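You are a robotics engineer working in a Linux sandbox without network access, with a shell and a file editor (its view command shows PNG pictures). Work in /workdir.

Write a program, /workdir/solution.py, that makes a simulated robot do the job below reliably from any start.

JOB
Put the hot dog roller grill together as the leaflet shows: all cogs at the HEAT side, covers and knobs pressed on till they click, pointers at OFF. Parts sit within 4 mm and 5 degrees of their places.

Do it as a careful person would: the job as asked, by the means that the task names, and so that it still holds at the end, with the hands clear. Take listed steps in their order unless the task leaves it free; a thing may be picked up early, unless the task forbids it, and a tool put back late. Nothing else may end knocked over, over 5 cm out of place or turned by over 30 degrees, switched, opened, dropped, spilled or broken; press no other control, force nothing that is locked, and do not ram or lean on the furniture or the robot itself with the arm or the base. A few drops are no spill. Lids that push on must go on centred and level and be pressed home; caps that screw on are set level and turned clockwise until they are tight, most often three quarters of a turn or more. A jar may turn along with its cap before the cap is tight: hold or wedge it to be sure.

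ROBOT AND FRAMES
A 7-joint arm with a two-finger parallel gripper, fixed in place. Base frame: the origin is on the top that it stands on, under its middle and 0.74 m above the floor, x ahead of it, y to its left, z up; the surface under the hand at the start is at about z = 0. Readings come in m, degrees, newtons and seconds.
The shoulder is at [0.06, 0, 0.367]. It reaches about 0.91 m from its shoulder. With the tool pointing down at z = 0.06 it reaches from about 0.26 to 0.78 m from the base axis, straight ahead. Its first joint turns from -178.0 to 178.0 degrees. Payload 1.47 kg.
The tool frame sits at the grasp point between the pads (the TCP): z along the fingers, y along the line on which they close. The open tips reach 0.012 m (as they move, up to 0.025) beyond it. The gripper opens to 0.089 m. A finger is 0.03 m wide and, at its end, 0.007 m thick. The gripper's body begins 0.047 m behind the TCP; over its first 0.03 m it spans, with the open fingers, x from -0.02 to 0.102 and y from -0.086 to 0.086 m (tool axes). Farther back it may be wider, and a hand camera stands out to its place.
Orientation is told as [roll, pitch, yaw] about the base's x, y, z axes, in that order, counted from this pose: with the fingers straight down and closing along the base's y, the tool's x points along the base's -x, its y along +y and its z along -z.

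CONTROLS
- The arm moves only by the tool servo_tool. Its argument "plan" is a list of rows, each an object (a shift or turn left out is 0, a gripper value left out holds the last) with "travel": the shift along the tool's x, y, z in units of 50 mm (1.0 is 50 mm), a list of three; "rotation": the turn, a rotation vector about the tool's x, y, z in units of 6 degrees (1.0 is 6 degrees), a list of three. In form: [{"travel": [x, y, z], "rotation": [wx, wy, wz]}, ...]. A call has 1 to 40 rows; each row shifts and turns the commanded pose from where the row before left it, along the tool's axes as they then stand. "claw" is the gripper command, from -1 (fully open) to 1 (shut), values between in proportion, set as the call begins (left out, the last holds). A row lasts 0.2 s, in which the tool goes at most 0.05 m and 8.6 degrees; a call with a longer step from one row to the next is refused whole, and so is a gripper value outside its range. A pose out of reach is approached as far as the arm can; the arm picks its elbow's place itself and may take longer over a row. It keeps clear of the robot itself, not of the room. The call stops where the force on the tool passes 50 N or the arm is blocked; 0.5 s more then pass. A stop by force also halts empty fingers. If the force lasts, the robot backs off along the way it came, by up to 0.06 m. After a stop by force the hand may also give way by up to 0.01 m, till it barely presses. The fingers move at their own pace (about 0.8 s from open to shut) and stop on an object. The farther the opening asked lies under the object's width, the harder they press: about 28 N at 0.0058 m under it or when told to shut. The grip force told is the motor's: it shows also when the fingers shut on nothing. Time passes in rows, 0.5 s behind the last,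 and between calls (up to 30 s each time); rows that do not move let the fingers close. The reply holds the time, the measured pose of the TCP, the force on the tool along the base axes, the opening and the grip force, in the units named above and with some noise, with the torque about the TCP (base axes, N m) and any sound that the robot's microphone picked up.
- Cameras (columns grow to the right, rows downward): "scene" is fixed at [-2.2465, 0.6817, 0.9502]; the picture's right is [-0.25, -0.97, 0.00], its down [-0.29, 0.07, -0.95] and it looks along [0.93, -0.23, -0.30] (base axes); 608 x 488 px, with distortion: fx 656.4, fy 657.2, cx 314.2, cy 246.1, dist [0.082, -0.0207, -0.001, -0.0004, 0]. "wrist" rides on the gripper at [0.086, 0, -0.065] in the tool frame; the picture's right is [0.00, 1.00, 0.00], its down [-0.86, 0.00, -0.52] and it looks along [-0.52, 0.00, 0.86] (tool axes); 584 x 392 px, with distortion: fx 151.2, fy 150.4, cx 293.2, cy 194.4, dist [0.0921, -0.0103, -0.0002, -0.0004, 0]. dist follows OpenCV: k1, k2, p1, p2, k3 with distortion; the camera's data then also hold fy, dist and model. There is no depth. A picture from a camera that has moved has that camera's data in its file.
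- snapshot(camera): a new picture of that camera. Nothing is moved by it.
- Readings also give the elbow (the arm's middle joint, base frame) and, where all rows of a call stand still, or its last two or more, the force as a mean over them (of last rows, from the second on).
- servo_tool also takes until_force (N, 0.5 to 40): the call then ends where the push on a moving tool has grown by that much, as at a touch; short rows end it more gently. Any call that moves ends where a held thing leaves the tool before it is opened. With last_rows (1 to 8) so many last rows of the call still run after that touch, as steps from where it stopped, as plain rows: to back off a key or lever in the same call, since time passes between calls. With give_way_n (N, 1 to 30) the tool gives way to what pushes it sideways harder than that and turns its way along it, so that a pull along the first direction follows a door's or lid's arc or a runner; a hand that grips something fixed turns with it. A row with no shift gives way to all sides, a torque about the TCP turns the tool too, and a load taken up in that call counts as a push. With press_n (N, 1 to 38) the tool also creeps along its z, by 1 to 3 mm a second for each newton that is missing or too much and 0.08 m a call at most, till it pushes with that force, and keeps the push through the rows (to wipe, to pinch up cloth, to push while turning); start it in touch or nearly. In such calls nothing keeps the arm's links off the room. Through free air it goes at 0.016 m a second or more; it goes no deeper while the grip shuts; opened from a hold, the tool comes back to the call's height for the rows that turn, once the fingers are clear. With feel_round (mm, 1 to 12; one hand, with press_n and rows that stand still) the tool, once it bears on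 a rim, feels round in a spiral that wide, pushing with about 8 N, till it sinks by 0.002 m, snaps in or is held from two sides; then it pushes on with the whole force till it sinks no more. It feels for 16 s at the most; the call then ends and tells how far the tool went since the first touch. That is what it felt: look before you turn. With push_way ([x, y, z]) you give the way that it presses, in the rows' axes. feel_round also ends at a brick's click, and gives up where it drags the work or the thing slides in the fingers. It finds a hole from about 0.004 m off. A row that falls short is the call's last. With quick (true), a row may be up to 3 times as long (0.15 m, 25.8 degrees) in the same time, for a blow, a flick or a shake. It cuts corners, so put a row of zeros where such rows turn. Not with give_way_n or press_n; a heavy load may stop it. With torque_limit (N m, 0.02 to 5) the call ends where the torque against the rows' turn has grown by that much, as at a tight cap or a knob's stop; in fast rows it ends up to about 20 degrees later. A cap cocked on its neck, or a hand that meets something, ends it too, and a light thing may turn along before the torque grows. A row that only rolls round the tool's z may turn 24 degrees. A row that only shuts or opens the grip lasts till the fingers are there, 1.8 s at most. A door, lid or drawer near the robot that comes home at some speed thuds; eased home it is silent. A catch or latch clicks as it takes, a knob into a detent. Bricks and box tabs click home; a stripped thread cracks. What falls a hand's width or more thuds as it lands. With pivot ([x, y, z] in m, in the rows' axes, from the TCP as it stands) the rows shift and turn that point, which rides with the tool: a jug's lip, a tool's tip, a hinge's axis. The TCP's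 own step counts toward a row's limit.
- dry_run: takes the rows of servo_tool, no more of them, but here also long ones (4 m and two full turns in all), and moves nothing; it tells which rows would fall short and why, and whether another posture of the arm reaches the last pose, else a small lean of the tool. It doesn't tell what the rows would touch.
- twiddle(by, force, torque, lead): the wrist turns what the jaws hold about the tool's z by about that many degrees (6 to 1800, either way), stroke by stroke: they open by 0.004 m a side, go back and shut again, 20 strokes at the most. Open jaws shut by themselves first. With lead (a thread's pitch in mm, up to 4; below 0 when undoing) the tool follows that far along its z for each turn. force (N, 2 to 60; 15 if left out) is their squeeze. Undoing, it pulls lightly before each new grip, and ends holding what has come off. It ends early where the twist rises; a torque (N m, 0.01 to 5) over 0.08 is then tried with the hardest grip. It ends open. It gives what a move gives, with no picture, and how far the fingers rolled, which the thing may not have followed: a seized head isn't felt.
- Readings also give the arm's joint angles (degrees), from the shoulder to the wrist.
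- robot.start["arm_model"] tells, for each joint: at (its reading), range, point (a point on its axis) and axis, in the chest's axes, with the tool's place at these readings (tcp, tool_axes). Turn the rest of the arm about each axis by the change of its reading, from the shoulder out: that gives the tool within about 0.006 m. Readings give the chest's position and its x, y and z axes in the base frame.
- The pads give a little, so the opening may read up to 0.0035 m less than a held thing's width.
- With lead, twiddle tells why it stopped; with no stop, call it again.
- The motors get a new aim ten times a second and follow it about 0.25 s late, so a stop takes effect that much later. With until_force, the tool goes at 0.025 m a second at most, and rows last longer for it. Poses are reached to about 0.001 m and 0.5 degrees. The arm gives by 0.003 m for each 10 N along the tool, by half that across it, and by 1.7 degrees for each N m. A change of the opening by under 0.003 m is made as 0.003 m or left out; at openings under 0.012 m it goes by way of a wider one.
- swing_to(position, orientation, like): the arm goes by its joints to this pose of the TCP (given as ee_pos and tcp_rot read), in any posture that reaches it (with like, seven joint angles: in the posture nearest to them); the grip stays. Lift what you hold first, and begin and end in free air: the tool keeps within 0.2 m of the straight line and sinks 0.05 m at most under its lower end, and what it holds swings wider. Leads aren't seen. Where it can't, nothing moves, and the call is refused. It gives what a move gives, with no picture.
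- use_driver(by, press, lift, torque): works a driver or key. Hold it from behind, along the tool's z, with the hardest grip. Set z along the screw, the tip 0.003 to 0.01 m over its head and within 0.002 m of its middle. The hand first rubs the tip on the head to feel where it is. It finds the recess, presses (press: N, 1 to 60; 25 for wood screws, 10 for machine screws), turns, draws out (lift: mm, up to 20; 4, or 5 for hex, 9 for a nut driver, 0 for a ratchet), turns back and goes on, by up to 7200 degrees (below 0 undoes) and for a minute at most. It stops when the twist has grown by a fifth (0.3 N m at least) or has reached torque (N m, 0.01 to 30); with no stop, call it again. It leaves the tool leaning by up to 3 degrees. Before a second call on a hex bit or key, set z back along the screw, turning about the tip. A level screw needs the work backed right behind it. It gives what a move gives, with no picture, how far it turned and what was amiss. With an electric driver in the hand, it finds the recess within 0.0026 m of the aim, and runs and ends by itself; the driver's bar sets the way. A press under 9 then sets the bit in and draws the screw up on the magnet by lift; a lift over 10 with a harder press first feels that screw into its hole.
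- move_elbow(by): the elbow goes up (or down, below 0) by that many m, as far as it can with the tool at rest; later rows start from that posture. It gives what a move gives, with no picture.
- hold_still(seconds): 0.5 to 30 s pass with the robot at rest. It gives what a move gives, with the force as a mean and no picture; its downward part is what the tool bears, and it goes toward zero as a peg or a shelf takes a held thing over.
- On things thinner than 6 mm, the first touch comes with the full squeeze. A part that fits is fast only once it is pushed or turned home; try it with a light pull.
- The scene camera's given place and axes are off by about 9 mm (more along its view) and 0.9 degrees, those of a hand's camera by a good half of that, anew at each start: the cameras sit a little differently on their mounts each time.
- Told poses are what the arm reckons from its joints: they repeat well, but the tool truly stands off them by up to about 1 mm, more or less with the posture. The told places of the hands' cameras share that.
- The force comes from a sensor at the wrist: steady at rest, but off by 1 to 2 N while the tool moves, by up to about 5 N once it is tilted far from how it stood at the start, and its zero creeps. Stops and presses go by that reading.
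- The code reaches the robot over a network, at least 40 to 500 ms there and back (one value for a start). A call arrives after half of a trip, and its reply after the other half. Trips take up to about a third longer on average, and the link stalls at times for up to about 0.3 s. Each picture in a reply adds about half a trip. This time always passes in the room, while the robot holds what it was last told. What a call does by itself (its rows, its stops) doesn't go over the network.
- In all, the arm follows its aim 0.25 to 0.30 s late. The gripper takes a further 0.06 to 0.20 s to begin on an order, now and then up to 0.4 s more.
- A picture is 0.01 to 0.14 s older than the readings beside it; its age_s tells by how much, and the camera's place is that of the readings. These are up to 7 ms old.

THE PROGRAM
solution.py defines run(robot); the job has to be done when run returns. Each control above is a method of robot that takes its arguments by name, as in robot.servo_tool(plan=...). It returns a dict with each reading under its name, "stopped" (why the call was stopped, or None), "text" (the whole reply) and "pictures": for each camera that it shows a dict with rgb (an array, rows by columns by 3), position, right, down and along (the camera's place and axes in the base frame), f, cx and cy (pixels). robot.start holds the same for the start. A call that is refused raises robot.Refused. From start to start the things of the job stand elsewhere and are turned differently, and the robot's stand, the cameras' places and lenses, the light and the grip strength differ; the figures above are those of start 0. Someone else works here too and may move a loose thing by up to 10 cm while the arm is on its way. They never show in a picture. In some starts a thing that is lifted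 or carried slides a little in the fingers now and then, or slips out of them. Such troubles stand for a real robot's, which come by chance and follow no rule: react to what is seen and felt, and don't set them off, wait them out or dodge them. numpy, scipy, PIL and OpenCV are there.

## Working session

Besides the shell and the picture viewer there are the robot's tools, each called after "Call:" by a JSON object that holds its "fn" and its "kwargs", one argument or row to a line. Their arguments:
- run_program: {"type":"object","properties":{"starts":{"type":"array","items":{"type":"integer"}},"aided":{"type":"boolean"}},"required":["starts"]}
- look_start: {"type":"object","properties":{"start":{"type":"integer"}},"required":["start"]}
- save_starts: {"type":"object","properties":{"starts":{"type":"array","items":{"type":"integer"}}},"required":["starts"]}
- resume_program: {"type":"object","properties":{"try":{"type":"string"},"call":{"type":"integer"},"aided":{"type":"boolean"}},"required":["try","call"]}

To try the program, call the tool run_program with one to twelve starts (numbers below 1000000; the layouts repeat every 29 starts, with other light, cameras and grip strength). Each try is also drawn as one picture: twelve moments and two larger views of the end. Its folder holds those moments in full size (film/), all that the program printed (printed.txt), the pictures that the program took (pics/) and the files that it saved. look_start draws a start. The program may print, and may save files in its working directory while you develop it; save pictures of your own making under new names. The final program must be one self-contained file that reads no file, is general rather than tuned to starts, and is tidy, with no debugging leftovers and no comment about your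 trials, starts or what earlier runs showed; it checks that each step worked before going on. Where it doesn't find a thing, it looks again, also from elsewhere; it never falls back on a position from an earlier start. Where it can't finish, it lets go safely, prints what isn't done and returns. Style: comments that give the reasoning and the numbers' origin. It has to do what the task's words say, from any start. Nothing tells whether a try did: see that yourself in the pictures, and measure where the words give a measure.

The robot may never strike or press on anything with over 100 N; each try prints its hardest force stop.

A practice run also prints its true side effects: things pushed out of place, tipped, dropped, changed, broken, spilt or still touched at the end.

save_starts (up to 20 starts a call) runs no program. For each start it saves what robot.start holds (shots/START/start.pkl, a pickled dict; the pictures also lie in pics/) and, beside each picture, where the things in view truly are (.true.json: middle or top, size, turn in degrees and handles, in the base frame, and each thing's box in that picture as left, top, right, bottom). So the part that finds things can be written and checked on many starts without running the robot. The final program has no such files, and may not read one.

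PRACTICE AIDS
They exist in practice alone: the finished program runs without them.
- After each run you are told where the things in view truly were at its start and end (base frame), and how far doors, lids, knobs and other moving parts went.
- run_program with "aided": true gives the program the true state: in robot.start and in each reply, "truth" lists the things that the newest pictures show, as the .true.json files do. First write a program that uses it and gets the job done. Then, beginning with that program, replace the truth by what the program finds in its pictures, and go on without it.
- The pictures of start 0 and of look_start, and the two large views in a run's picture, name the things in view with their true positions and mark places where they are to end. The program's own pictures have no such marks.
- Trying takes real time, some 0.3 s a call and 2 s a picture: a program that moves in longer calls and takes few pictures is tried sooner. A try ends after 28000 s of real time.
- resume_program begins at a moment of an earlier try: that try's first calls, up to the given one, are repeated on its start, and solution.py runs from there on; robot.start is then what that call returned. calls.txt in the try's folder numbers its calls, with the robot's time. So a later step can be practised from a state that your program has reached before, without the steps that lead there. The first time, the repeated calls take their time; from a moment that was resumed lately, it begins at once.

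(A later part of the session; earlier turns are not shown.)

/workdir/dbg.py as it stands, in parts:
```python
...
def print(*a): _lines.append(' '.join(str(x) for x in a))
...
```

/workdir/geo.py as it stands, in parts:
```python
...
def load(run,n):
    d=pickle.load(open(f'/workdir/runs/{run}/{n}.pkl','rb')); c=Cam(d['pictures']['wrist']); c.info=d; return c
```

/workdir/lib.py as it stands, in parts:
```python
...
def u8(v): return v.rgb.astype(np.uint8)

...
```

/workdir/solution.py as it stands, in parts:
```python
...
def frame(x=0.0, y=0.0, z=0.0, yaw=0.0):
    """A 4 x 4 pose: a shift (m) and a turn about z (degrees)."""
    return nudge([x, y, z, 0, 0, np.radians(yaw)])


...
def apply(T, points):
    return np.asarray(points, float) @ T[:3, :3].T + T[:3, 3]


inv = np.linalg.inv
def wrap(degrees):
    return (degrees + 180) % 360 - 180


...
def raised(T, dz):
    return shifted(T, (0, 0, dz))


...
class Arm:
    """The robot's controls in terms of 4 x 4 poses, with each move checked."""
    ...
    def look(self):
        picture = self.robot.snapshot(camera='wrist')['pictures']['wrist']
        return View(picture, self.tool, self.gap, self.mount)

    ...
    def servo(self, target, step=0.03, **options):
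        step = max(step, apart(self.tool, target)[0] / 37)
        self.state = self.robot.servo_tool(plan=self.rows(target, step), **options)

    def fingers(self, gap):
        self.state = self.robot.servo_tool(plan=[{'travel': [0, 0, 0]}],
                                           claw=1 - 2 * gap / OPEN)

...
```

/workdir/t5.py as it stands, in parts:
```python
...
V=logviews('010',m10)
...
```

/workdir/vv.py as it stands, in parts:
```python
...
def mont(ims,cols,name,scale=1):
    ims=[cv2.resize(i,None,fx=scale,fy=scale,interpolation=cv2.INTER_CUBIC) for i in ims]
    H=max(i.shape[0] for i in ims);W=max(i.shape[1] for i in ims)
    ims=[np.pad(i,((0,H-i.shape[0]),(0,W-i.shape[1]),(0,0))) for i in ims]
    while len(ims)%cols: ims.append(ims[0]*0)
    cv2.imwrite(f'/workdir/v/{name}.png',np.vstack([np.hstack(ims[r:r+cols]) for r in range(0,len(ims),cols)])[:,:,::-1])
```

```bash
cd /workdir && cat e1.py e2.py t5.py t7.py tab.py; ls runs
```

```text
def tru(r,name): return [t for t in r.truth if t['name']==name]
def tp(t,z=None): return frame(t['centre'][0],t['centre'][1],t['centre'][2] if z is None else z,t['yaw'])
def travel(a,T,z=0.19):
    A=a.tool.copy(); A[2,3]=max(A[2,3],z); 
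    if a.tool[2,3]<z-0.01: a.servo(A)
    B=T.copy(); B[2,3]=max(B[2,3],z)
    n=int(np.ceil(max(abs(polar(A)[1]-polar(B)[1])/40,0.01)))
    for k in range(1,n+1): a.swing(between(A,B,k/n))
    a.servo(T)
def best(c): return min(c,key=lambda T:abs(unroll(T)[1]))
def show(r,name,G):
    for t in tru(r,name): print('   truth',name,(apply(inv(G),t['centre'])*1000).round(1),round(wrap(t['yaw']-heading(G[:,0])),1),t['tilt'],t['foot_top_z'])
def run(r):
    a=Arm(r)
    a.servo(raised(a.tool,0.42-a.tool[2,3]))
    a.swing(hand_pose(0.36,polar(a.tool)[1],0.40,0,10)); a.look()
    G=tp(tru(r,'roller grill')[0],0); rg,az=polar(G)
    TT={}
    for d in (45,-45,0):
        a.swing(hand_pose(0.42,az+d,0.36,0,20)); a.servo(a.tool); a.look()
        for t in r.truth: TT[(t['name'],tuple(t['centre']))]=t
    TT=list(TT.values())
    V=[];Gs=[]
    for roll in (0,-100,100):
        a.swing(hand_pose(rg,az,0.24,roll)); a.servo(a.tool); v=a.look(); V.append(v)
        scr=[(G,b) for b in GRILL_WALLS]
        g=search(v,grill_edges,G,{0:(18,3),1:(18,3),2:(10,5),5:(2,2)},scr)
        g,sh=fit([v],grill_edges,g,(10,10,10,0,0,2),screens=[(g,b) for b in GRILL_WALLS]); Gs.append(g); print('view',g[:3,3].round(4),sh)
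    A=np.vstack([np.c_[np.eye(3)[:,:2],-v.told[:3,:3]] for v in V]); x=np.linalg.lstsq(A,np.concatenate([g[:3,3] for g in Gs]),rcond=None)[0]
    a.mount[:3,3]=x[2:]; G=frame(x[0],x[1],0,heading(Gs[0][:,0]))
    G,sh=fit(V,grill_edges,G,(5,5,0,0,0,2),(4,3,2,1.5),[(G,b) for b in GRILL_WALLS],True)
    print('G',G[:3,3],heading(G[:,0]),sh,a.mount[:3,3]*1000,Rotation.from_matrix(a.mount[:3,:3]).as_rotvec(degrees=True))
    def cycle(name,P,goals,grasps,w,depth=0.003,force=8):
        c=[(P@g,Q@g) for g in grasps for Q in goals]
        pick,place=min(c,key=lambda pq:abs(unroll(pq[0])[1])**2+abs(unroll(pq[1])[1])**2+3e4*polar(pq[0])[0]*(name=='drip pan'))
        print('==',name)
        travel(a,raised(pick,0.10)); a.look()
        a.fingers(w); a.servo(raised(pick,0.035)); a.look()
        a.servo(pick,0.01,until_force=8); a.servo(pick); a.fingers(0); a.look()
        a.servo(raised(pick,0.03),0.01); a.state=r.hold_still(seconds=0.6); a.look(); show(r,name,a.tool@DOWN)
        travel(a,raised(place,0.04)); a.look(); a.servo(raised(place,0.02)); a.servo(raised(place,0.02)); a.look(); show(r,name,G)
        a.servo(raised(place,-depth),0.002,until_force=force); print(a.state['text']); a.look(); show(r,name,G)
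        return place
    def leave(name,w):
        a.fingers(w); a.servo(raised(a.tool,0.04),0.01); a.look(); show(r,name,G)
    t=[t for t in TT if t['name']=='drip pan'][0]
    cycle('drip pan',tp(t,0),[G@frame(0,0.03,0.05,k) for k in (0,180)],[frame(yaw=k)@frame(0,0.079,0.0305,f)@DOWN for k in (0,90,180,270) for f in (0,180)][:],0.025) if 0 else None
    P=tp(t,0); c=[P@frame(yaw=k) for k in (0,90,180,270)]; P=min(c,key=lambda P:polar(P@frame(0,0.079))[0])
    cycle('drip pan',P,[G@frame(0,0.03,0.05,180)],[frame(0,0.079,0.0305,f)@DOWN for f in (0,180)],0.025); leave('drip pan',0.014)
    R=sorted([t for t in TT if t['name']=='roller'],key=lambda t:-np.linalg.norm(np.array(t['centre'])-G[:3,3]))
    for t,y in zip(R,(102,66,30,-6,-42)):
        cycle('roller',tp(t),[G@frame(0,y*MM,0.086)],[frame(yaw=f)@frame(-0.02,0,0.019)@DOWN for f in (0,180)],0.036); leave('roller',0.028)
    t=min([t for t in TT if t['name']=='bearing cover'],key=lambda t:polar(tp(t))[0])
    pl=cycle('bearing cover',tp(t,0)@frame(yaw=90),[G@frame(0.12,0.03,0.1,k) for k in (90,-90)],[frame(0,0,0.030,f)@DOWN for f in (0,180)],0.044,force=5)
    for k in range(4):
        a.servo(raised(a.tool,-0.004),0.001,until_force=8); print(a.state['text']); 
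        if a.state['force'][2]>32: break
    a.look(); show(r,'bearing cover',G); leave('bearing cover',0.04)
    for t,x in zip([t for t in TT if t['name']=='control knob'],(-0.085,0.085)):
        pl=cycle('control knob',tp(t,0),[G@frame(x,-0.108,0.0504)],[frame(0,0,0.029,f)@DOWN for f in (-90,-45,-135)],0.044,force=5)
        for k in range(4):
            a.servo(raised(a.tool,-0.004),0.001,until_force=8); print(a.state['text']); 
            if a.state['force'][2]>32: break
        a.look(); show(r,'control knob',G); leave('control knob',0.04)
    travel(a,hand_pose(rg,az,0.24)); a.look()
    a.fingers(0); travel(a,hand_pose(0.4,az-50,0.05)); a.look()

def run(r):
    a=Arm(r)
    G=frame(0.42070008,0.04625826,0,-49.769)
    for f in (11,14,17,20,24,28,32):
        a.servo(raised(a.tool,-0.002-f*0.0004),0.001,until_force=f)
        a.look()
        for t in r.truth:
            if t['name'] in('control knob','bearing cover') and t['centre'][2]>0.03: print('   truth',t['name'],(apply(inv(G),t['centre'])*1000).round(1),t['tilt'],t['foot_top_z'])
    a.servo(raised(a.tool,0.005),0.001,until_force=6)
from lib import *
m10=nudge(np.r_[np.array([0.23878265,7.02762446,6.55538609])*MM,np.radians([-0.143841,0.04671953,-0.16047005])])
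V=logviews('010',m10)
if __name__=='__main__':
  ims=[]
  for i in (61,89):
    T=V[i].tool@DOWN@frame(0.0205,0,-0.0196,180)
    ims.append(ortho(V[i],T,[-25,125,0][1::-1][::1]+[0] if 0 else [125,25,0],[0,-1,0],[-1,0,0],50,50,0.11,5,f'{i}'))
  T=V[34].tool@DOWN
  ims.append(ortho(V[34],T,[-95,-35,-13],[0,1,0],[1,0,0],50,50,0.11,5,'pan'))
  T=V[198].tool@DOWN
  ims.append(ortho(V[198],T,[-110,-25,-14],[0,1,0],[1,0,0],50,50,0.11,5,'cover'))
  for i,p,z in ((219,(0.586,-0.357,0,-93),20),(222,(0.586,-0.357,0,-93),20),(251,(0.669,-0.243,0,87),20)):
    ims.append(ortho(V[i],frame(*p),[-25,25,z],[1,0,0],[0,-1,0],50,50,0.11,5,f'{i}'))
  T=V[237].tool@DOWN
  ims.append(ortho(V[237],T,[-30,-25,-9],[0,1,0],[1,0,0],50,50,0.11,5,'knob'))
  mont(ims,4,'a')
from t5 import *
import time
S=[V[i] for i in (3,6,9,12,15,18,21)]
hue=table_hue(S); print(hue)
G=frame(0.42070008,0.04625826,0,-49.769)
scr=[(G,b) for b in GRILL_WALLS+[GRILL_BODY]]
t=time.time(); g=Ground(S,hue,(0.35,0),0.8,screens=scr); print(time.time()-t)
T={}
for v in S:
    for x in v.truth: T[(x['name'],tuple(x['centre']))]=x
T=[tpose(x) for x in T.values()]
for k in (PAN,ROLLER,COVER,KNOB):
    t=time.time(); F=detect(k,S,g,scr); print(k.name,round(time.time()-t,1))
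    for p,sh in F[:7 if k is ROLLER else 4]:
        q=min([q for kk,q in T if kk is k],key=lambda q:apart(p,q)[0])
        print('  ',p[:3,3].round(3),round(sh,2),((inv(q)@p)[:3,3]*1000).round(1),round(heading((inv(q)@p)[:,0]),1))
mont([gmap(g)],1,'a',2.2)
import json,pickle,numpy as np
from scipy.spatial.transform import Rotation as Ro
def things(i):
    out=[]
    for c in ['scene','wrist']:
        for t in json.load(open(f'shots/{i}/pics/000_{c}.true.json'))['things']:
            if not any(o['name']==t['name'] and o['centre']==t['centre'] for o in out): out.append(t)
    return out
if __name__=='__main__':
  for i in list(range(32))+[58,59,60]:
    d=pickle.load(open(f'shots/{i}/start.pkl','rb'))
    w=d['pictures']['wrist']
    A=np.array(d['arm_model']['tool_axes']).T
    off=A.T@(w['position']-np.array(d['ee_pos']))
    print(i,'cam',off.round(4),(A.T@w['along']).round(3),(A.T@w['right']).round(3),w['f'],w['cx'],w['cy'],w['dist'])
    s=''
    for t in things(i):
        s+=f"  {t['name'][:9]}{t['centre'][:2]}y{t['yaw']:.0f}"
        if t['name'] not in ('roller','roller grill','drip pan','bearing cover','control knob','grill leaflet','drying cradle'): print('!!',t)
    print(s)
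002_start1
004_start4
005_start2
006_start2
007_start9
008_start12
009_start23
010_start23
011_start23
012_start23
```

View /workdir/start0/pics/000_scene.png

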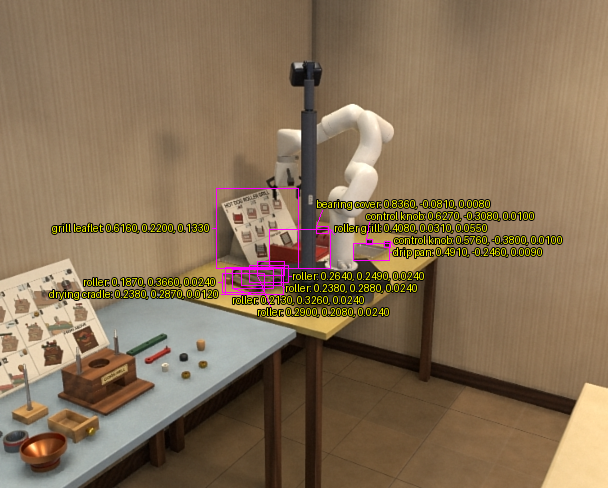

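```bash
cd /workdir && ls runs/010_start23 runs/010_start23/film | head -50; sed -n 1,60p runs/010_start23/trace.txt | cut -c1-260; cat vv.py; python3 -c "
import json
d=json.load(open('shots/0/pics/000_scene.true.json'))
for t in d['things']: print(t)
"
```

```text
runs/010_start23:
calls.txt
film
film.png
log.pkl
pics
printed.txt
solution.py

runs/010_start23/film:
00_0s.png
01_22s.png
02_39s.png
03_63s.png
04_82s.png
05_108s.png
06_129s.png
07_165s.png
08_195s.png
09_243s.png
10_285s.png
11_350s.png
import pickle,cv2,numpy as np,sys
def pic(run,n): return pickle.load(open(f'runs/{run}/{n}.pkl','rb'))['pictures']['wrist']
def mont(ims,cols,name,scale=1):
    ims=[cv2.resize(i,None,fx=scale,fy=scale,interpolation=cv2.INTER_CUBIC) for i in ims]
    H=max(i.shape[0] for i in ims);W=max(i.shape[1] for i in ims)
    ims=[np.pad(i,((0,H-i.shape[0]),(0,W-i.shape[1]),(0,0))) for i in ims]
    while len(ims)%cols: ims.append(ims[0]*0)
    cv2.imwrite(f'/workdir/v/{name}.png',np.vstack([np.hstack(ims[r:r+cols]) for r in range(0,len(ims),cols)])[:,:,::-1])
{'name': 'roller grill', 'centre': [0.408, 0.031, 0.055], 'size': [0.27, 0.268, 0.109], 'yaw': -42.0, 'tilt': 0, 'foot_top_z': [0.0, 0.109], 'box': [269, 229, 330, 268]}
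{'name': 'drip pan', 'centre': [0.491, -0.246, 0.009], 'size': [0.16, 0.16, 0.018], 'yaw': 132.0, 'tilt': 0, 'foot_top_z': [0.0, 0.018], 'box': [353, 243, 389, 260]}
{'name': 'roller', 'centre': [0.187, 0.366, 0.024], 'size': [0.238, 0.032, 0.032], 'yaw': 33.0, 'tilt': 3, 'foot_top_z': [0.007, 0.04], 'box': [222, 273, 264, 292]}
{'name': 'roller', 'centre': [0.213, 0.326, 0.024], 'size': [0.238, 0.032, 0.032], 'yaw': -147.0, 'tilt': 3, 'foot_top_z': [0.007, 0.04], 'box': [232, 269, 273, 288]}
{'name': 'roller', 'centre': [0.238, 0.288, 0.024], 'size': [0.238, 0.032, 0.032], 'yaw': 33.0, 'tilt': 3, 'foot_top_z': [0.007, 0.04], 'box': [241, 267, 281, 285]}
{'name': 'roller', 'centre': [0.264, 0.249, 0.024], 'size': [0.238, 0.032, 0.032], 'yaw': 33.0, 'tilt': 3, 'foot_top_z': [0.007, 0.04], 'box': [249, 265, 288, 282]}
{'name': 'roller', 'centre': [0.29, 0.208, 0.024], 'size': [0.238, 0.032, 0.032], 'yaw': -147.0, 'tilt': 3, 'foot_top_z': [0.007, 0.04], 'box': [257, 261, 284, 275]}
{'name': 'bearing cover', 'centre': [0.728, -0.168, 0.008], 'size': [0.03, 0.208, 0.016], 'yaw': 76.0, 'tilt': 0, 'foot_top_z': [0.0, 0.016]}
{'name': 'control knob', 'centre': [0.627, -0.308, 0.01], 'size': [0.032, 0.032, 0.02], 'yaw': 84.0, 'tilt': 0, 'foot_top_z': [0.0, 0.02], 'box': [366, 239, 372, 244]}
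{'name': 'bearing cover', 'centre': [0.836, -0.081, 0.008], 'size': [0.03, 0.208, 0.016], 'yaw': -142.0, 'tilt': 0, 'foot_top_z': [0.0, 0.016], 'box': [316, 226, 328, 233]}
{'name': 'control knob', 'centre': [0.576, -0.38, 0.01], 'size': [0.032, 0.032, 0.02], 'yaw': -129.0, 'tilt': 0, 'foot_top_z': [0.0, 0.02], 'box': [384, 241, 390, 247]}
{'name': 'grill leaflet', 'centre': [0.616, 0.22, 0.133], 'size': [0.42, 0.193, 0.265], 'yaw': -45.0, 'tilt': 0, 'foot_top_z': [0.0, 0.265], 'box': [216, 188, 298, 268]}
{'name': 'drying cradle', 'centre': [0.238, 0.287, 0.012], 'size': [0.236, 0.16, 0.024], 'yaw': -57.0, 'tilt': 0, 'foot_top_z': [0.0, 0.024], 'box': [225, 267, 283, 294]}sed: can't read runs/010_start23/trace.txt: No such file or directory
```

```bash
cd /workdir && cat > t8.py <<'E'
from t5 import *
print(sorted(V))
mont([u8(V[i]) for i in (6,9,12,15,34,41)],2,'a',1.4)
E
python3 t8.py; cut -c1-220 runs/010_start23/printed.txt | sed -n 1,50p
```

```text
[0, 3, 6, 9, 12, 15, 18, 21, 24, 27, 31, 34, 38, 41, 43, 46, 51, 54, 58, 61, 66, 69, 71, 74, 79, 82, 86, 89, 94, 97, 99, 102, 107, 110, 114, 117, 122, 125, 127, 130, 135, 138, 142, 145, 150, 153, 155, 158, 162, 165, 169, 172, 176, 179, 181, 184, 188, 191, 195, 198, 202, 205, 207, 212, 215, 219, 222, 226, 229, 234, 237, 239, 244, 247, 251, 254, 258, 261, 265, 268, 270, 275, 278, 282, 287]
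  #1 servo {'plan': 7} t2 [0.4636, 0.11, 0.4206] [0.0, 0.0, -0.1] F [0.1, 0.1, -0.2] M [-0.02, 0.02, 0.0] g 0.0887 0.1 q [101, -40, -63, 112, -35, 89, -134]  {'mean force': [-0.16, 0.11, 0.19], "joints allow a turn about
  #2 swing {} t5 [0.4072, 0.0942, 0.4002] [0.0, 10.0, -164.7] F [0.1, 0.4, -0.2] M [-0.06, 0.0, -0.01] g 0.0887 0.1 q [15, -32, 0, 137, 0, 65, 0]  
  #3 snap
  #4 swing {} t7 [0.3161, 0.3331, 0.3603] [0.1, 19.8, -127.7] F [-0.2, 0.1, -0.1] M [0.01, -0.02, 0.0] g 0.0887 0.0 q [51, -25, 1, 142, 1, 43, 0]  
  #5 servo {'plan': 3} t8 [0.3161, 0.3331, 0.3602] [0.0, 19.9, -127.8] F [0.2, 0.0, -0.3] M [0.01, 0.02, 0.02] g 0.0887 0.0 q [51, -25, 1, 142, 1, 43, 0]  {'mean force': [0.06, 0.17, -0.09], "joints allow a turn about th
  #6 snap
  #7 swing {} t11 [0.3927, -0.2564, 0.3597] [-0.2, 20.0, 142.2] F [0.5, 0.3, -0.3] M [-0.05, 0.05, -0.03] g 0.0887 0.1 q [-37, -25, -1, 142, 0, 42, 0]  
  #8 servo {'plan': 3} t12 [0.393, -0.256, 0.3597] [-0.1, 20.1, 142.3] F [0.4, 0.1, -0.3] M [-0.02, 0.04, -0.02] g 0.0887 0.0 q [-37, -25, -1, 142, 0, 42, 0]  {'mean force': [0.28, 0.21, -0.22], "joints allow a turn abou
  #9 snap
  #10 swing {} t14 [0.4764, 0.0544, 0.3601] [0.1, 20.0, -172.6] F [0.2, 0.1, -0.1] M [-0.02, 0.02, 0.0] g 0.0887 0.0 q [7, -25, 0, 142, 0, 42, 0]  
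  #11 servo {'plan': 3} t15 [0.4765, 0.0543, 0.36] [0.0, 20.1, -172.7] F [0.3, 0.2, 0.0] M [-0.02, 0.02, -0.01] g 0.0887 0.0 q [7, -25, 0, 142, 0, 42, 0]  {'mean force': [0.24, -0.03, 0.04], "joints allow a turn about th
  #12 snap
  #13 swing {} t16 [0.4208, 0.0465, 0.2397] [0.1, 0.0, -172.7] F [0.2, 0.3, 0.0] M [-0.04, 0.03, 0.0] g 0.0887 0.1 q [7, -13, 0, 146, 0, 47, 0]  
  #14 servo {'plan': 3} t18 [0.421, 0.0466, 0.2401] [0.1, 0.0, -172.7] F [0.1, 0.3, -0.3] M [-0.04, 0.02, 0.0] g 0.0887 0.2 q [7, -13, 0, 146, 0, 47, 0]  {'mean force': [0.23, 0.16, -0.14], "joints allow a turn about the
  #15 snap
view [0.431  0.0475 0.0016] 0.9433497536945813
  #16 swing {} t20 [0.4211, 0.047, 0.2398] [0.1, 0.1, -72.5] F [0.3, 0.2, 0.0] M [-0.04, 0.04, 0.0] g 0.0887 0.0 q [8, -13, -1, 146, 0, 47, -100]  
  #17 servo {'plan': 3} t22 [0.4211, 0.047, 0.2399] [0.1, 0.1, -72.6] F [0.4, 0.3, -0.1] M [-0.04, 0.06, 0.0] g 0.0887 0.1 q [8, -13, -1, 146, 0, 47, -100]  {'mean force': [0.35, 0.27, -0.16], "joints allow a turn about 
  #18 snap
view [0.4173 0.0558 0.0018] 0.979539641943734
  #19 swing {} t26 [0.4213, 0.047, 0.2402] [0.0, 0.0, 87.6] F [0.1, -0.1, -0.2] M [0.02, 0.02, 0.0] g 0.0887 0.0 q [6, -13, 1, 146, 0, 47, 100]  
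  #20 servo {'plan': 3} t28 [0.4211, 0.0469, 0.2399] [0.0, 0.0, 87.7] F [0.2, -0.1, -0.2] M [0.01, 0.04, 0.0] g 0.0887 0.1 q [6, -13, 1, 146, 0, 47, 100]  {'mean force': [0.2, -0.02, -0.15], "joints allow a turn about th
  #21 snap
view [0.4205 0.0363 0.0017] 0.9635036496350365
G [0.42070008 0.04625826 0.        ] -49.76891173994051 0.9585448392554992 [0.23878265 7.02762446 6.55538609] [-0.143841    0.04671953 -0.16047005]
== drip pan
  #22 swing {} t30 [0.4585, -0.1558, 0.1899] [0.2, -0.1, 40.1] F [-0.2, 0.3, -0.3] M [-0.04, -0.02, 0.0] g 0.0887 0.1 q [-22, 5, 1, 136, 0, 39, 118]  
  #23 servo {'plan': 4} t32 [0.4576, -0.1574, 0.1311] [-0.2, 0.3, 40.1] F [0.0, 0.3, 0.2] M [-0.05, 0.01, 0.0] g 0.0887 0.0 q [-22, 13, 0, 138, -1, 29, 119]  {'mean force': [0.15, 0.08, -0.11], "joints allow a turn about
  #24 snap
  #25 servo {'plan': 1, 'claw': 0.44} t34 [0.4576, -0.1573, 0.131] [-0.2, 0.3, 40.1] F [0.1, 0.2, 0.0] M [-0.03, 0.02, 0.0] g 0.0249 0.0 q [-22, 13, 0, 138, -1, 29, 119]  {'mean force': [0.04, 0.19, 0.09], "joints allow 
  #26 servo {'plan': 5} t36 [0.4588, -0.1565, 0.0657] [-0.1, -0.3, 39.6] F [0.4, 0.3, 0.1] M [-0.04, 0.06, 0.0] g 0.0249 0.1 q [-22, 24, 0, 137, 0, 18, 118]  {'mean force': [0.58, 0.1, -0.12], "joints allow a turn about 
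  #27 snap
  #28 servo {'plan': 6, 'until_force': 8} t38 [0.4583, -0.1563, 0.0297] [0.3, 0.0, 40.1] F [0.2, 0.2, -0.1] M [-0.03, 0.03, 0.0] g 0.0249 0.0 q [-21, 31, 0, 135, 1, 14, 118]  {'mean force': [0.18, 0.22, -0.19], "joints a
  #29 servo {'plan': 3} t39 [0.4578, -0.1569, 0.0309] [-0.4, 0.1, 40.1] F [0.2, 0.2, -0.1] M [-0.03, 0.03, 0.0] g 0.0249 0.1 q [-21, 31, -1, 136, 0, 13, 118]  {'mean force': [0.19, 0.23, 0.09], "joints allow a turn about
  #30 servo {'plan': 1, 'claw': 1.0} t40 [0.4578, -0.1569, 0.0309] [-0.3, 0.1, 40.1] F [0.0, 0.7, 1.6] M [0.15, -0.19, 0.0] g 0.0029 25.3 q [-21, 31, -1, 136, 0, 13, 118]  {'mean force': [0.18, 0.28, 0.25], "joints allow
  #31 snap
  #32 servo {'plan': 5} t42 [0.4579, -0.1566, 0.0603] [0.0, 0.1, 40.1] F [0.0, 0.3, -1.5] M [0.03, 0.07, 0.0] g 0.0029 25.2 q [-20, 25, -1, 137, 1, 18, 118]  {'mean force': [0.05, 0.27, -1.32], "joints allow a turn about
  #33 hold_ {'seconds': 0.6} t43 [0.4579, -0.1566, 0.0602] [0.0, 0.1, 40.1] F [0.2, 0.1, -1.6] M [0.05, 0.08, 0.0] g 0.0029 24.9 q [-20, 25, -1, 137, 1, 18, 118]  {'mean force': [0.12, 0.22, -1.57]}
  #34 snap
   truth drip pan [ -0.5 -78.5 -23.2] -90.1 1 [0.027, 0.048]
  #35 servo {'plan': 7} t45 [0.4585, -0.1562, 0.1906] [0.0, 0.1, 40.1] F [0.1, 0.3, -1.4] M [0.02, 0.06, 0.01] g 0.0029 25.5 q [-19, 5, -3, 136, 0, 39, 118]  {'mean force': [-0.34, 0.38, -0.92], "joints allow a turn abou
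  #36 swing {} t47 [0.3827, 0.0143, 0.1899] [0.0, 0.0, 130.2] F [0.1, 0.6, -1.1] M [-0.13, 0.08, -0.01] g 0.0032 25.0 q [2, -14, 0, 157, 0, 37, 52]  
  #37 servo {'plan': 5} t49 [0.3839, 0.0148, 0.1206] [0.0, 0.0, 130.1] F [0.2, 0.2, -1.2] M [-0.09, 0.09, 0.0] g 0.0032 26.0 q [2, 0, 1, 159, 0, 21, 52]  {'mean force': [0.39, 0.28, -1.43], "joints allow a turn about the
  #38 snap
  #39 servo {'plan': 3} t50 [0.3825, 0.0151, 0.1007] [0.0, 0.0, 130.1] F [0.2, 0.4, -1.0] M [-0.12, 0.1, -0.01] g 0.0032 25.2 q [2, 5, 0, 159, 0, 16, 53]  {'mean force': [0.34, 0.26, -1.27], "joints allow a turn about th
  #40 servo {'plan': 3} t51 [0.3841, 0.0145, 0.1003] [0.1, 0.0, 130.6] F [0.1, 0.3, -1.1] M [-0.11, 0.08, 0.0] g 0.0032 25.3 q [2, 5, 0, 159, 0, 16, 52]  {'mean force': [0.19, 0.3, -1.01], "joints allow a turn about the 
  #41 snap
   truth drip pan [ 0.7 29.9 77. ] 90.8 1 [0.066, 0.087]
  #42 servo {'plan': 14, 'until_force': 8} t54 [0.3836, 0.0152, 0.081] [-0.3, 0.1, 130.1] F [0.2, 0.0, 0.2] M [-0.1, -0.04, -0.01] g 0.0029 25.3 q [2, 10, 0, 159, 0, 11, 52] stopped in row 13: the force on the tool chang
time_s: 54.5
```

View /workdir/v/a.png

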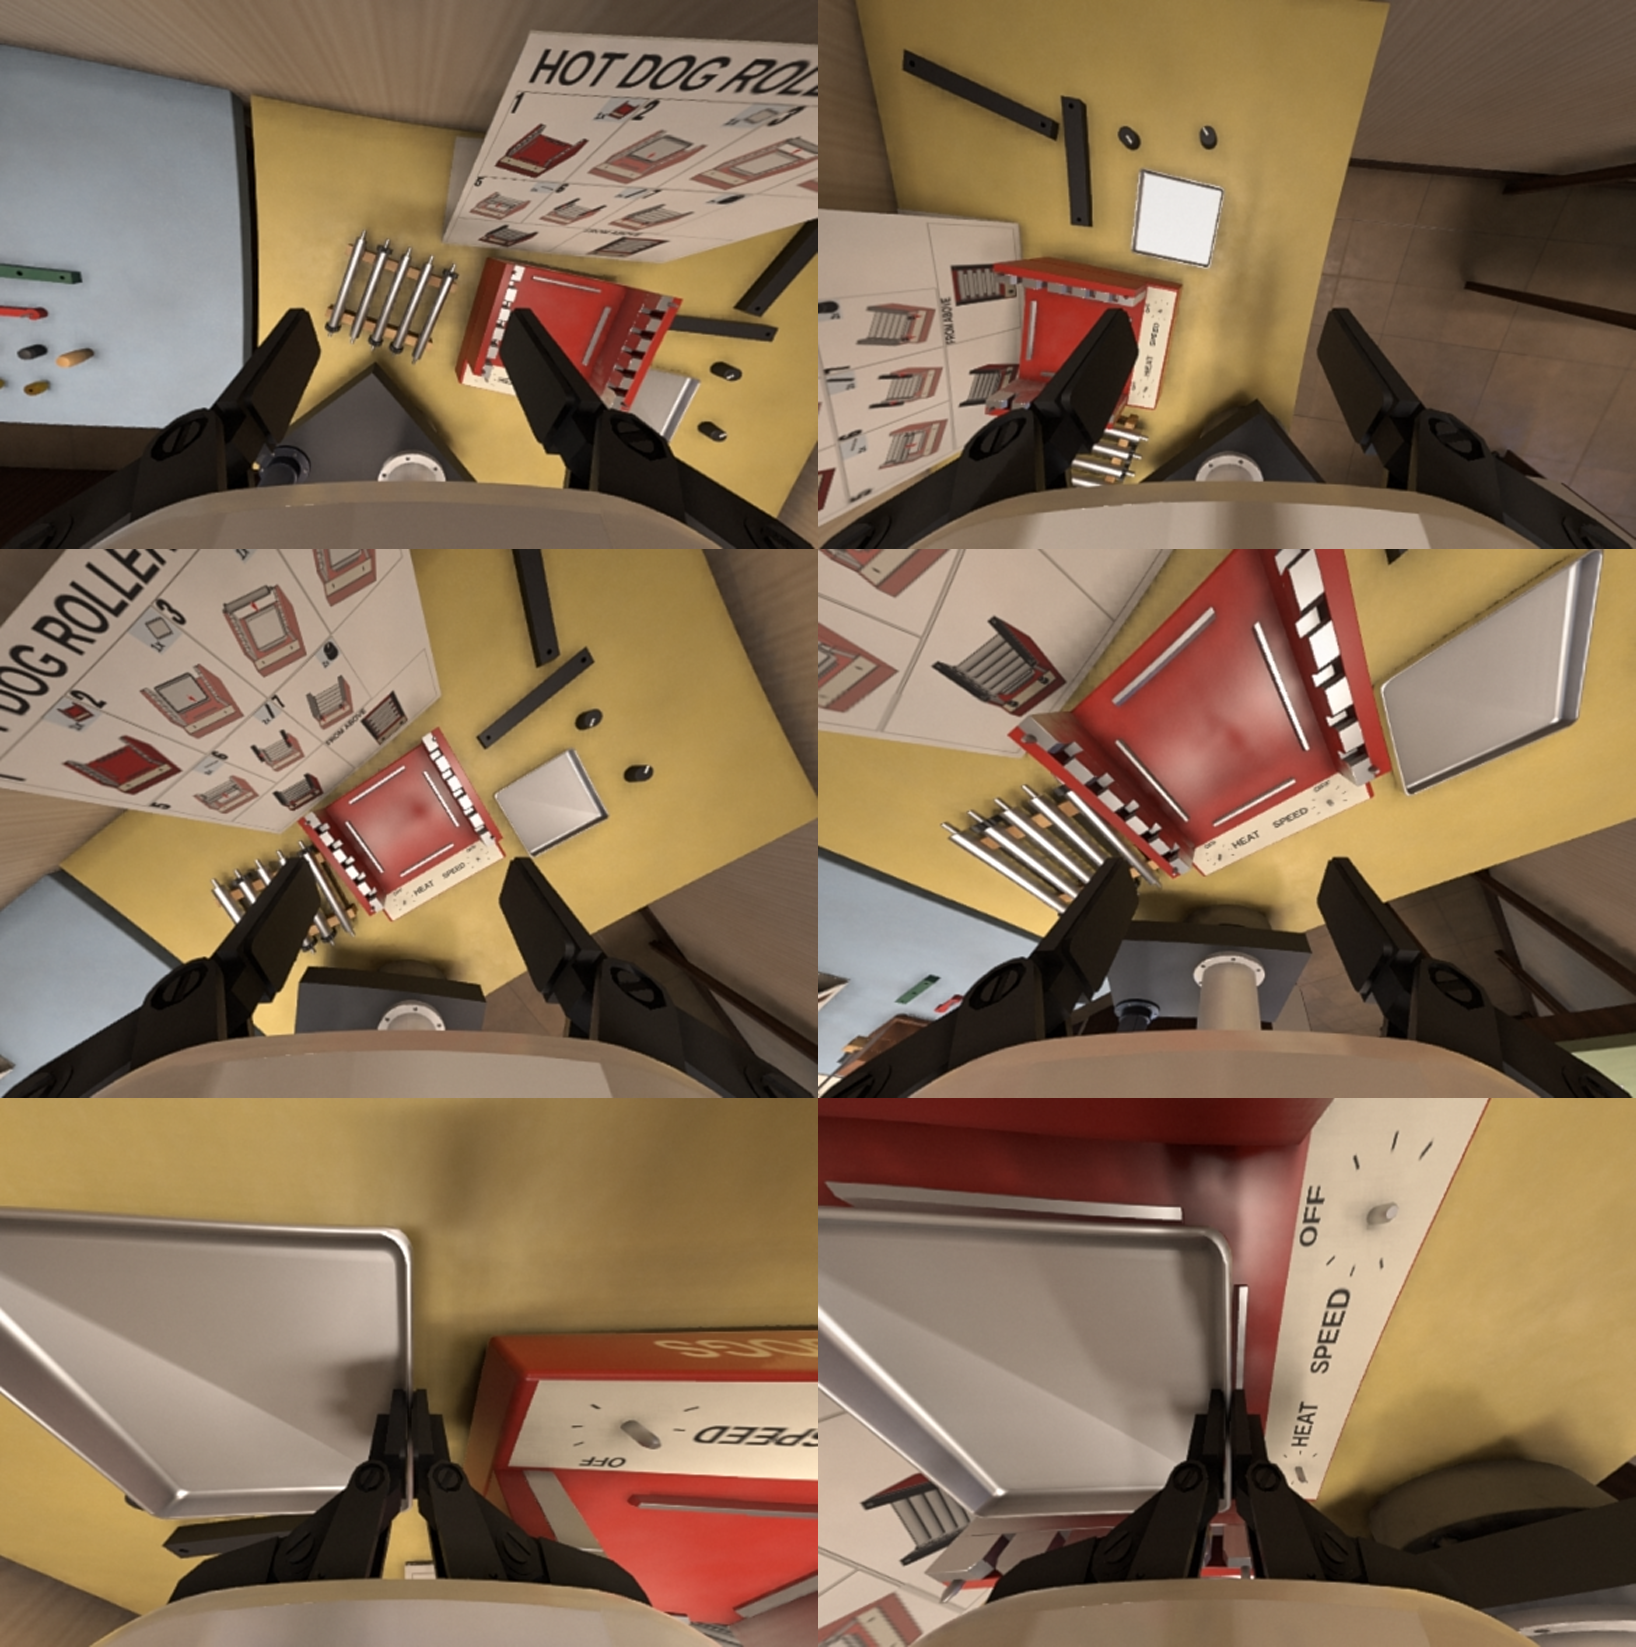

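```bash
cd /workdir && grep -n -A42 "#232 " runs/010_start23/printed.txt | grep -E "#2|truth" | cut -c1-200; grep -A40 "#264 " runs/010_start23/printed.txt | grep -E "#2|truth" | cut -c1-200; cat runs/012_start23/trace.txt | cut -c1-200
cat > e3.py <<'E'

def run(r):
    a=Arm(r)
    G=frame(0.42070008,0.04625826,0,-49.769)
    def show():
        a.look()
        for t in r.truth:
            if t['name'] in('control knob',) and t['centre'][2]>0.03: print('   truth',t['name'],(apply(inv(G),t['centre'])*1000).round(1),wrap(t['yaw']+49.769),t['tilt'],t['foot_top_z'])
    show()
    a.state=r.servo_tool(plan=[{'travel':[0,0,0]}]*3,press_n=28,feel_round=3); print(a.state['text'])
    show()
    a.state=r.servo_tool(plan=[{'travel':[0,0,0]}]*10,press_n=28); print(a.state['text'])
    show()
    a.servo(raised(a.tool,0.002),0.002)
    a.fingers(0.04); a.servo(raised(a.tool,0.04)); show()
E
cat src/[a-d]_*.py e3.py dbg.py > solution.py
```

```text
506:  #232 swing {} t281 [0.2829, 0.0408, 0.1895] [0.1, -0.1, 175.2] F [0.0, 0.2, -0.5] M [-0.03, 0.01, 0.0] g 0.03 28.5 q [10, -39, 0, 175, 0, 44, 15]  
507-  #233 servo {'plan': 5} t283 [0.2835, 0.0422, 0.1197] [0.1, -0.2, 175.2] F [0.0, 0.1, -0.3] M [-0.02, 0.01, 0.0] g 0.03 28.2 q [10, -17, 1, 178, 0, 20, 15]  {'mean force': [0.43, 0.17, -0.57], "j
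508-  #234 snap
509-  #235 servo {'plan': 3} t284 [0.2837, 0.0412, 0.0995] [-0.3, 0.5, 175.1] F [-0.2, 0.3, -0.1] M [-0.04, -0.02, 0.0] g 0.03 27.7 q [10, -10, 0, 178, 1, 11, 14]  {'mean force': [0.23, 0.4, -0.51], "
510-  #236 servo {'plan': 3} t285 [0.2838, 0.0412, 0.0993] [0.1, -0.1, 175.1] F [0.0, 0.2, -0.3] M [-0.03, 0.01, 0.0] g 0.03 28.4 q [10, -9, 1, 177, 0, 12, 15]  {'mean force': [-0.08, 0.15, -0.4], "jo
511-  #237 snap
512-   truth control knob [ -84.9 -108.5   77. ] -0.2 0 [0.067, 0.087]
513-   truth control knob [381.2   2.7  10. ] 136.8 0 [0.0, 0.02]
514-  #238 servo {'plan': 14, 'until_force': 5} t288 [0.2842, 0.0419, 0.0838] [0.1, -0.2, 175.7] F [-0.2, 0.9, 0.5] M [0.01, 0.0, 0.0] g 0.03 28.2 q [10, -3, 1, 176, 0, 7, 15] stopped in row 10: the f
528-  #239 snap
529-   truth control knob [ -85.  -107.1   62. ] 0.8 0 [0.051, 0.072]
530-   truth control knob [381.2   2.7  10. ] 136.8 0 [0.0, 0.02]
531-  #240 servo {'plan': 7, 'until_force': 8} t289 [0.2842, 0.0419, 0.0838] [0.1, -0.2, 175.6] F [-0.3, 0.7, 0.6] M [0.02, 0.01, 0.0] g 0.03 27.7 q [10, -3, 1, 176, 0, 7, 15] stopped in row 4: the fo
545-  #241 servo {'plan': 7, 'until_force': 8} t291 [0.2842, 0.0419, 0.0838] [0.1, -0.2, 175.6] F [-0.7, 0.8, 1.0] M [0.04, 0.0, -0.01] g 0.03 27.4 q [10, -3, 1, 176, 0, 7, 15] stopped in row 5: the f
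  #264 servo {'plan': 5} t322 [0.3932, -0.0886, 0.1195] [-0.3, -0.2, -94.5] F [0.0, 0.1, -0.6] M [-0.02, 0.02, -0.01] g 0.03 27.8 q [-17, 4, 2, 155, -1, 22, -100]  {'mean force': [0.42, 0.04, -0.79], 
  #265 snap
  #266 servo {'plan': 3} t324 [0.3931, -0.0887, 0.0994] [0.2, -0.3, -95.0] F [0.1, 0.1, -0.3] M [-0.02, 0.02, -0.01] g 0.03 28.0 q [-17, 8, 2, 155, -2, 17, -98]  {'mean force': [0.27, 0.02, -0.67], "j
  #267 servo {'plan': 3} t325 [0.3935, -0.0878, 0.0996] [0.3, 0.2, -95.0] F [0.1, -0.3, -0.2] M [0.04, 0.04, 0.0] g 0.03 27.7 q [-17, 8, 2, 155, 0, 17, -100]  {'mean force': [0.17, -0.11, -0.29], "joi
  #268 snap
   truth control knob [ -85.7 -107.9   62. ] -0.2 0 [0.052, 0.072]
   truth control knob [  84.5 -106.5   81. ] -0.2 1 [0.07, 0.091]
  #269 servo {'plan': 14, 'until_force': 5} t327 [0.3931, -0.0888, 0.0884] [-0.2, 0.3, -94.5] F [-0.8, -0.2, 0.0] M [-0.01, 0.0, -0.02] g 0.03 28.3 q [-17, 10, 2, 154, 0, 16, -100] stopped in row 8: t
  #270 snap
   truth control knob [ -85.7 -107.9   62. ] -0.2 0 [0.052, 0.072]
   truth control knob [  84.6 -107.9   70. ] 0.8 0 [0.059, 0.08]
  #271 servo {'plan': 7, 'until_force': 8} t329 [0.3935, -0.0893, 0.0881] [0.5, 0.3, -94.5] F [-0.8, -0.6, 0.4] M [0.04, -0.03, -0.02] g 0.03 27.9 q [-18, 10, 2, 155, 0, 14, -101] stopped in row 6: th
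  #272 servo {'plan': 7, 'until_force': 8} t330 [0.3935, -0.0894, 0.0878] [0.5, 0.3, -94.5] F [-1.1, -0.7, 0.6] M [0.05, -0.05, -0.02] g 0.03 28.0 q [-18, 11, 2, 155, 0, 14, -101] stopped in row 5: th
  #1 servo plan=9 until=11 t329 [393.2 -89.6 88.1] [-0.1 0.2 -94.8] F[-1.3 -0.7 0.9] M[0.01 -0.11 -0.03] g30.0 q[-16 11 1 154 -0 15 -100] stopped in row 7: TOUCH 
  #2 snap
   truth bearing cover [119.9  29.9 110. ] 1 [0.1, 0.119]
   truth control knob [ -85.  -107.1   62. ] 0 [0.052, 0.072]
   truth control knob [  85.4 -108.5   69. ] 0 [0.059, 0.079]
  #3 servo plan=10 until=14 t331 [393.4 -89.5 87.7] [0.4 0.4 -94.9] F[-1.1 -0.6 0.4] M[0.03 -0.06 -0.03] g30.0 q[-17 11 2 155 1 14 -101] stopped in row 7: TOUCH 
  #4 snap
   truth bearing cover [119.9  29.9 110. ] 1 [0.1, 0.119]
   truth control knob [ -85.  -107.1   62. ] 0 [0.052, 0.072]
   truth control knob [  86.  -107.7   68. ] 1 [0.058, 0.079]
  #5 servo plan=11 until=17 t333 [393.2 -89.6 87.6] [0.4 0.3 -94.7] F[-1.6 -0.9 0.3] M[0.05 -0.11 -0.03] g30.0 q[-17 11 2 155 0 14 -101] stopped in row 7: TOUCH 
  #6 snap
   truth bearing cover [119.9  29.9 110. ] 1 [0.1, 0.119]
   truth control knob [ -85.  -107.1   62. ] 0 [0.052, 0.072]
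   truth control knob [  85.4 -108.5   68. ] 1 [0.058, 0.079]
  #7 servo plan=12 until=20 t335 [392.8 -89.5 87.6] [0.0 0.2 -94.7] F[-2.2 -1.1 1.4] M[0.04 -0.12 -0.04] g30.0 q[-17 11 1 154 -0 15 -100] stopped in row 9: TOUCH 
  #8 snap
   truth bearing cover [119.9  29.9 110. ] 1 [0.1, 0.119]
   truth control knob [ -85.  -107.1   62. ] 0 [0.052, 0.072]
   truth control knob [  85.4 -108.5   68. ] 0 [0.058, 0.078]
  #9 servo plan=14 until=24 t338 [392.8 -89.5 86.8] [0.1 0.3 -94.9] F[-2.7 -1.2 2.1] M[0.04 -0.18 -0.05] g30.0 q[-17 11 2 154 -0 15 -100] stopped in row 11: TOUCH 
  #10 snap
   truth bearing cover [119.9  29.9 110. ] 1 [0.1, 0.119]
   truth control knob [ -85.  -107.1   62. ] 0 [0.052, 0.072]
   truth control knob [  85.4 -108.5   68. ] 1 [0.057, 0.078]
  #11 servo plan=16 until=28 t341 [392.5 -89.3 86.5] [0.2 0.3 -94.6] F[-3.1 -1.0 2.9] M[0.08 -0.20 -0.07] g30.0 q[-17 11 2 155 -0 14 -100] stopped in row 13: TOUCH 
  #12 snap
   truth bearing cover [119.9  29.9 110. ] 1 [0.1, 0.119]
   truth control knob [ -85.  -107.1   62. ] 0 [0.052, 0.072]
   truth control knob [  85.4 -108.5   67. ] 1 [0.057, 0.078]
  #13 servo plan=17 until=32 t345 [391.8 -89.3 83.1] [1.7 0.9 -95.1] F[-2.5 -1.4 1.7] M[0.09 -0.15 -0.05] g30.0 q[-20 11 4 156 2 12 -102] stopped in row 15: TOUCH 
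  #14 snap
   truth bearing cover [119.9  29.9 110. ] 1 [0.1, 0.119]
   truth control knob [ -85.  -107.1   62. ] 0 [0.052, 0.072]
   truth control knob [  84.  -108.6   64. ] 2 [0.053, 0.075]
  #15 servo plan=8 until=6 t347 [392.2 -89.2 88.0] [1.5 0.9 -95.1] F[0.0 0.1 -0.3] M[-0.01 -0.01 -0.01] g30.0 q[-20 10 4 156 2 13 -102]  
cpu 0.61252607
```

Call:
{"fn": "resume_program", "kwargs": {
  "try": "010_start23",
  "call": 269,
  "aided": true
}}

```text
start 23: the program ran to its end; ended at 338 s after 9 calls; force stops 0; side effects: none; picture: runs/013_start23/film.png
truly, at the start (base frame, m): roller grill middle [0.421, 0.047, 0.055], turned -50.0 degrees; drip pan middle [0.509, -0.217, 0.009], turned -50.0 degrees; roller middle [0.176, 0.366, 0.024], turned 32.0 degrees; roller middle [0.201, 0.325, 0.024], turned -148.0 degrees; roller middle [0.226, 0.286, 0.024], turned 32.0 degrees; roller middle [0.25, 0.246, 0.024], turned 32.0 degrees; roller middle [0.276, 0.205, 0.024], turned -148.0 degrees; bearing cover middle [0.687, -0.137, 0.008], turned 46.0 degrees; control knob middle [0.586, -0.357, 0.01], turned -93.0 degrees; bearing cover middle [0.841, -0.097, 0.008], turned 120.0 degrees; control knob middle [0.669, -0.243, 0.01], turned 87.0 degrees; grill leaflet middle [0.599, 0.239, 0.133], turned -44.0 degrees; drying cradle middle [0.226, 0.285, 0.012], turned -58.0 degrees
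truly, at the end (base frame, m): roller grill middle [0.421, 0.047, 0.055], turned -50.0 degrees; drip pan middle [0.444, 0.065, 0.059], turned 40.0 degrees; roller middle [0.499, 0.112, 0.086], turned -50.0 degrees; roller middle [0.472, 0.089, 0.086], turned -50.0 degrees; roller middle [0.228, 0.287, 0.023], turned 32.0 degrees; roller middle [0.418, 0.042, 0.086], turned -50.0 degrees; roller middle [0.389, 0.019, 0.086], turned -50.0 degrees; bearing cover middle [0.521, -0.026, 0.109], turned 130.0 degrees; control knob middle [0.284, 0.042, 0.062], turned -50.0 degrees; bearing cover middle [0.841, -0.097, 0.008], turned 120.0 degrees; control knob middle [0.393, -0.088, 0.06], turned -52.0 degrees; grill leaflet middle [0.599, 0.239, 0.133], turned -44.0 degrees; drying cradle middle [0.226, 0.285, 0.012], turned -58.0 degrees
```

```bash
cd /workdir && cut -c1-420 runs/013_start23/trace.txt | grep -v -E "^(time_s|ee_pos|tcp_rot|force|moment|finger_gap|grasp_force|joint angles|elbow|chest)"
```

```text
  #1 snap
   truth control knob [ -85.  -107.1   62. ] -0.23099999999999454 0 [0.052, 0.072]
   truth control knob [  85.4 -108.5   70. ] 0.7690000000000055 1 [0.059, 0.08]
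  #2 servo plan=3 press=28 feel_=3 t331 [391.1 -89.0 78.7] [3.3 1.6 -96.8] F[0.5 -0.8 -0.6] M[0.08 0.11 -0.01] g30.4 q[-22 12 6 157 6 8 -104] stopped in row 3: it sank and bears again, or is held from two sides {'the tool went since the first touch': [-0.0026, 0.0003, -0.0089], 'heard': 'snap'}
mean force: [-3.03, -0.09, 10.59]
joints allow a turn about the tool's z of: [330.0, -130.0]
the tool went since the first touch: [-0.0026, 0.0003, -0.0089]
heard: snap
stopped in row 3: it sank and bears again, or is held from two sides; the commanded pose is now the measured one
  #3 snap
   truth control knob [ -85.  -107.1   62. ] -0.23099999999999454 0 [0.052, 0.072]
   truth control knob [  84.  -108.6   60. ] -2.2309999999999945 1 [0.05, 0.071]
  #4 servo plan=10 press=28 t333 [391.1 -89.0 78.6] [3.4 1.6 -96.8] F[-10.0 2.8 28.3] M[0.08 0.21 0.00] g30.4 q[-22 12 7 157 5 8 -104]  
mean force: [-9.25, 2.4, 25.68]
joints allow a turn about the tool's z of: [330.0, -130.0]
  #5 snap
   truth control knob [ -85.  -107.1   62. ] -0.23099999999999454 0 [0.052, 0.072]
   truth control knob [  84.6 -107.9   60. ] -2.2309999999999945 1 [0.05, 0.071]
  #6 servo plan=4 t335 [391.2 -89.0 78.5] [3.4 1.6 -96.8] F[-10.2 2.7 24.5] M[0.04 0.08 -0.01] g30.4 q[-22 12 7 157 5 8 -104]  
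  #7 servo plan=1 claw=0.1 t337 [388.1 -88.8 77.8] [3.5 1.8 -97.0] F[-4.8 -0.7 0.6] M[0.00 -0.22 -0.06] g39.5 q[-23 12 7 158 6 7 -104]  
  #8 servo plan=4 t338 [391.6 -88.5 111.1] [3.4 1.6 -96.8] F[0.2 0.1 -0.3] M[-0.01 0.03 -0.02] g40.5 q[-22 4 7 158 6 15 -104]  
  #9 snap
   truth control knob [ -85.  -107.1   62. ] -0.23099999999999454 0 [0.052, 0.072]
   truth control knob [  84.6 -107.9   60. ] -2.2309999999999945 0 [0.05, 0.07]
cpu 0.48295379
```

```bash
cd /workdir && cat > e3.py <<'E'

def run(r):
    a=Arm(r)
    G=frame(0.42070008,0.04625826,0,-49.769)
    def show():
        a.look()
        for t in r.truth:
            if t['name'] in('control knob',) and t['centre'][2]>0.03: print('   truth',t['name'],(apply(inv(G),t['centre'])*1000).round(1),round(wrap(t['yaw']+49.769),1),t['tilt'],t['foot_top_z'])
    T=a.tool
    a.fingers(0.036); show()
    a.servo(raised(T,0.025)); a.fingers(0.008); show()
    for f in (8,14,18,22,26,30):
        a.servo(raised(T,0.008-0.012),0.001,until_force=f)
        if a.state.get('heard'): break
    show()
    a.servo(raised(a.tool,0.04)); show()
E
cat src/[a-d]_*.py e3.py dbg.py > solution.py
```

```text
(no output)
```

Call:
{"fn": "resume_program", "kwargs": {
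  "try": "010_start23",
  "call": 269,
  "aided": true
}}

```text
start 23: the program ran to its end; ended at 341 s after 11 calls; force stops 0; side effects: none; picture: runs/014_start23/film.png
truly, at the start (base frame, m): roller grill middle [0.421, 0.047, 0.055], turned -50.0 degrees; drip pan middle [0.509, -0.217, 0.009], turned -50.0 degrees; roller middle [0.176, 0.366, 0.024], turned 32.0 degrees; roller middle [0.201, 0.325, 0.024], turned -148.0 degrees; roller middle [0.226, 0.286, 0.024], turned 32.0 degrees; roller middle [0.25, 0.246, 0.024], turned 32.0 degrees; roller middle [0.276, 0.205, 0.024], turned -148.0 degrees; bearing cover middle [0.687, -0.137, 0.008], turned 46.0 degrees; control knob middle [0.586, -0.357, 0.01], turned -93.0 degrees; bearing cover middle [0.841, -0.097, 0.008], turned 120.0 degrees; control knob middle [0.669, -0.243, 0.01], turned 87.0 degrees; grill leaflet middle [0.599, 0.239, 0.133], turned -44.0 degrees; drying cradle middle [0.226, 0.285, 0.012], turned -58.0 degrees
truly, at the end (base frame, m): roller grill middle [0.421, 0.047, 0.055], turned -50.0 degrees; drip pan middle [0.444, 0.065, 0.059], turned 40.0 degrees; roller middle [0.499, 0.112, 0.086], turned -50.0 degrees; roller middle [0.472, 0.089, 0.086], turned -50.0 degrees; roller middle [0.228, 0.287, 0.023], turned 32.0 degrees; roller middle [0.418, 0.042, 0.086], turned -50.0 degrees; roller middle [0.389, 0.019, 0.086], turned -50.0 degrees; bearing cover middle [0.521, -0.026, 0.109], turned 130.0 degrees; control knob middle [0.284, 0.042, 0.062], turned -50.0 degrees; bearing cover middle [0.841, -0.097, 0.008], turned 120.0 degrees; control knob middle [0.393, -0.088, 0.06], turned -50.0 degrees; grill leaflet middle [0.599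, 0.239, 0.133], turned -44.0 degrees; drying cradle middle [0.226, 0.285, 0.012], turned -58.0 degrees
```

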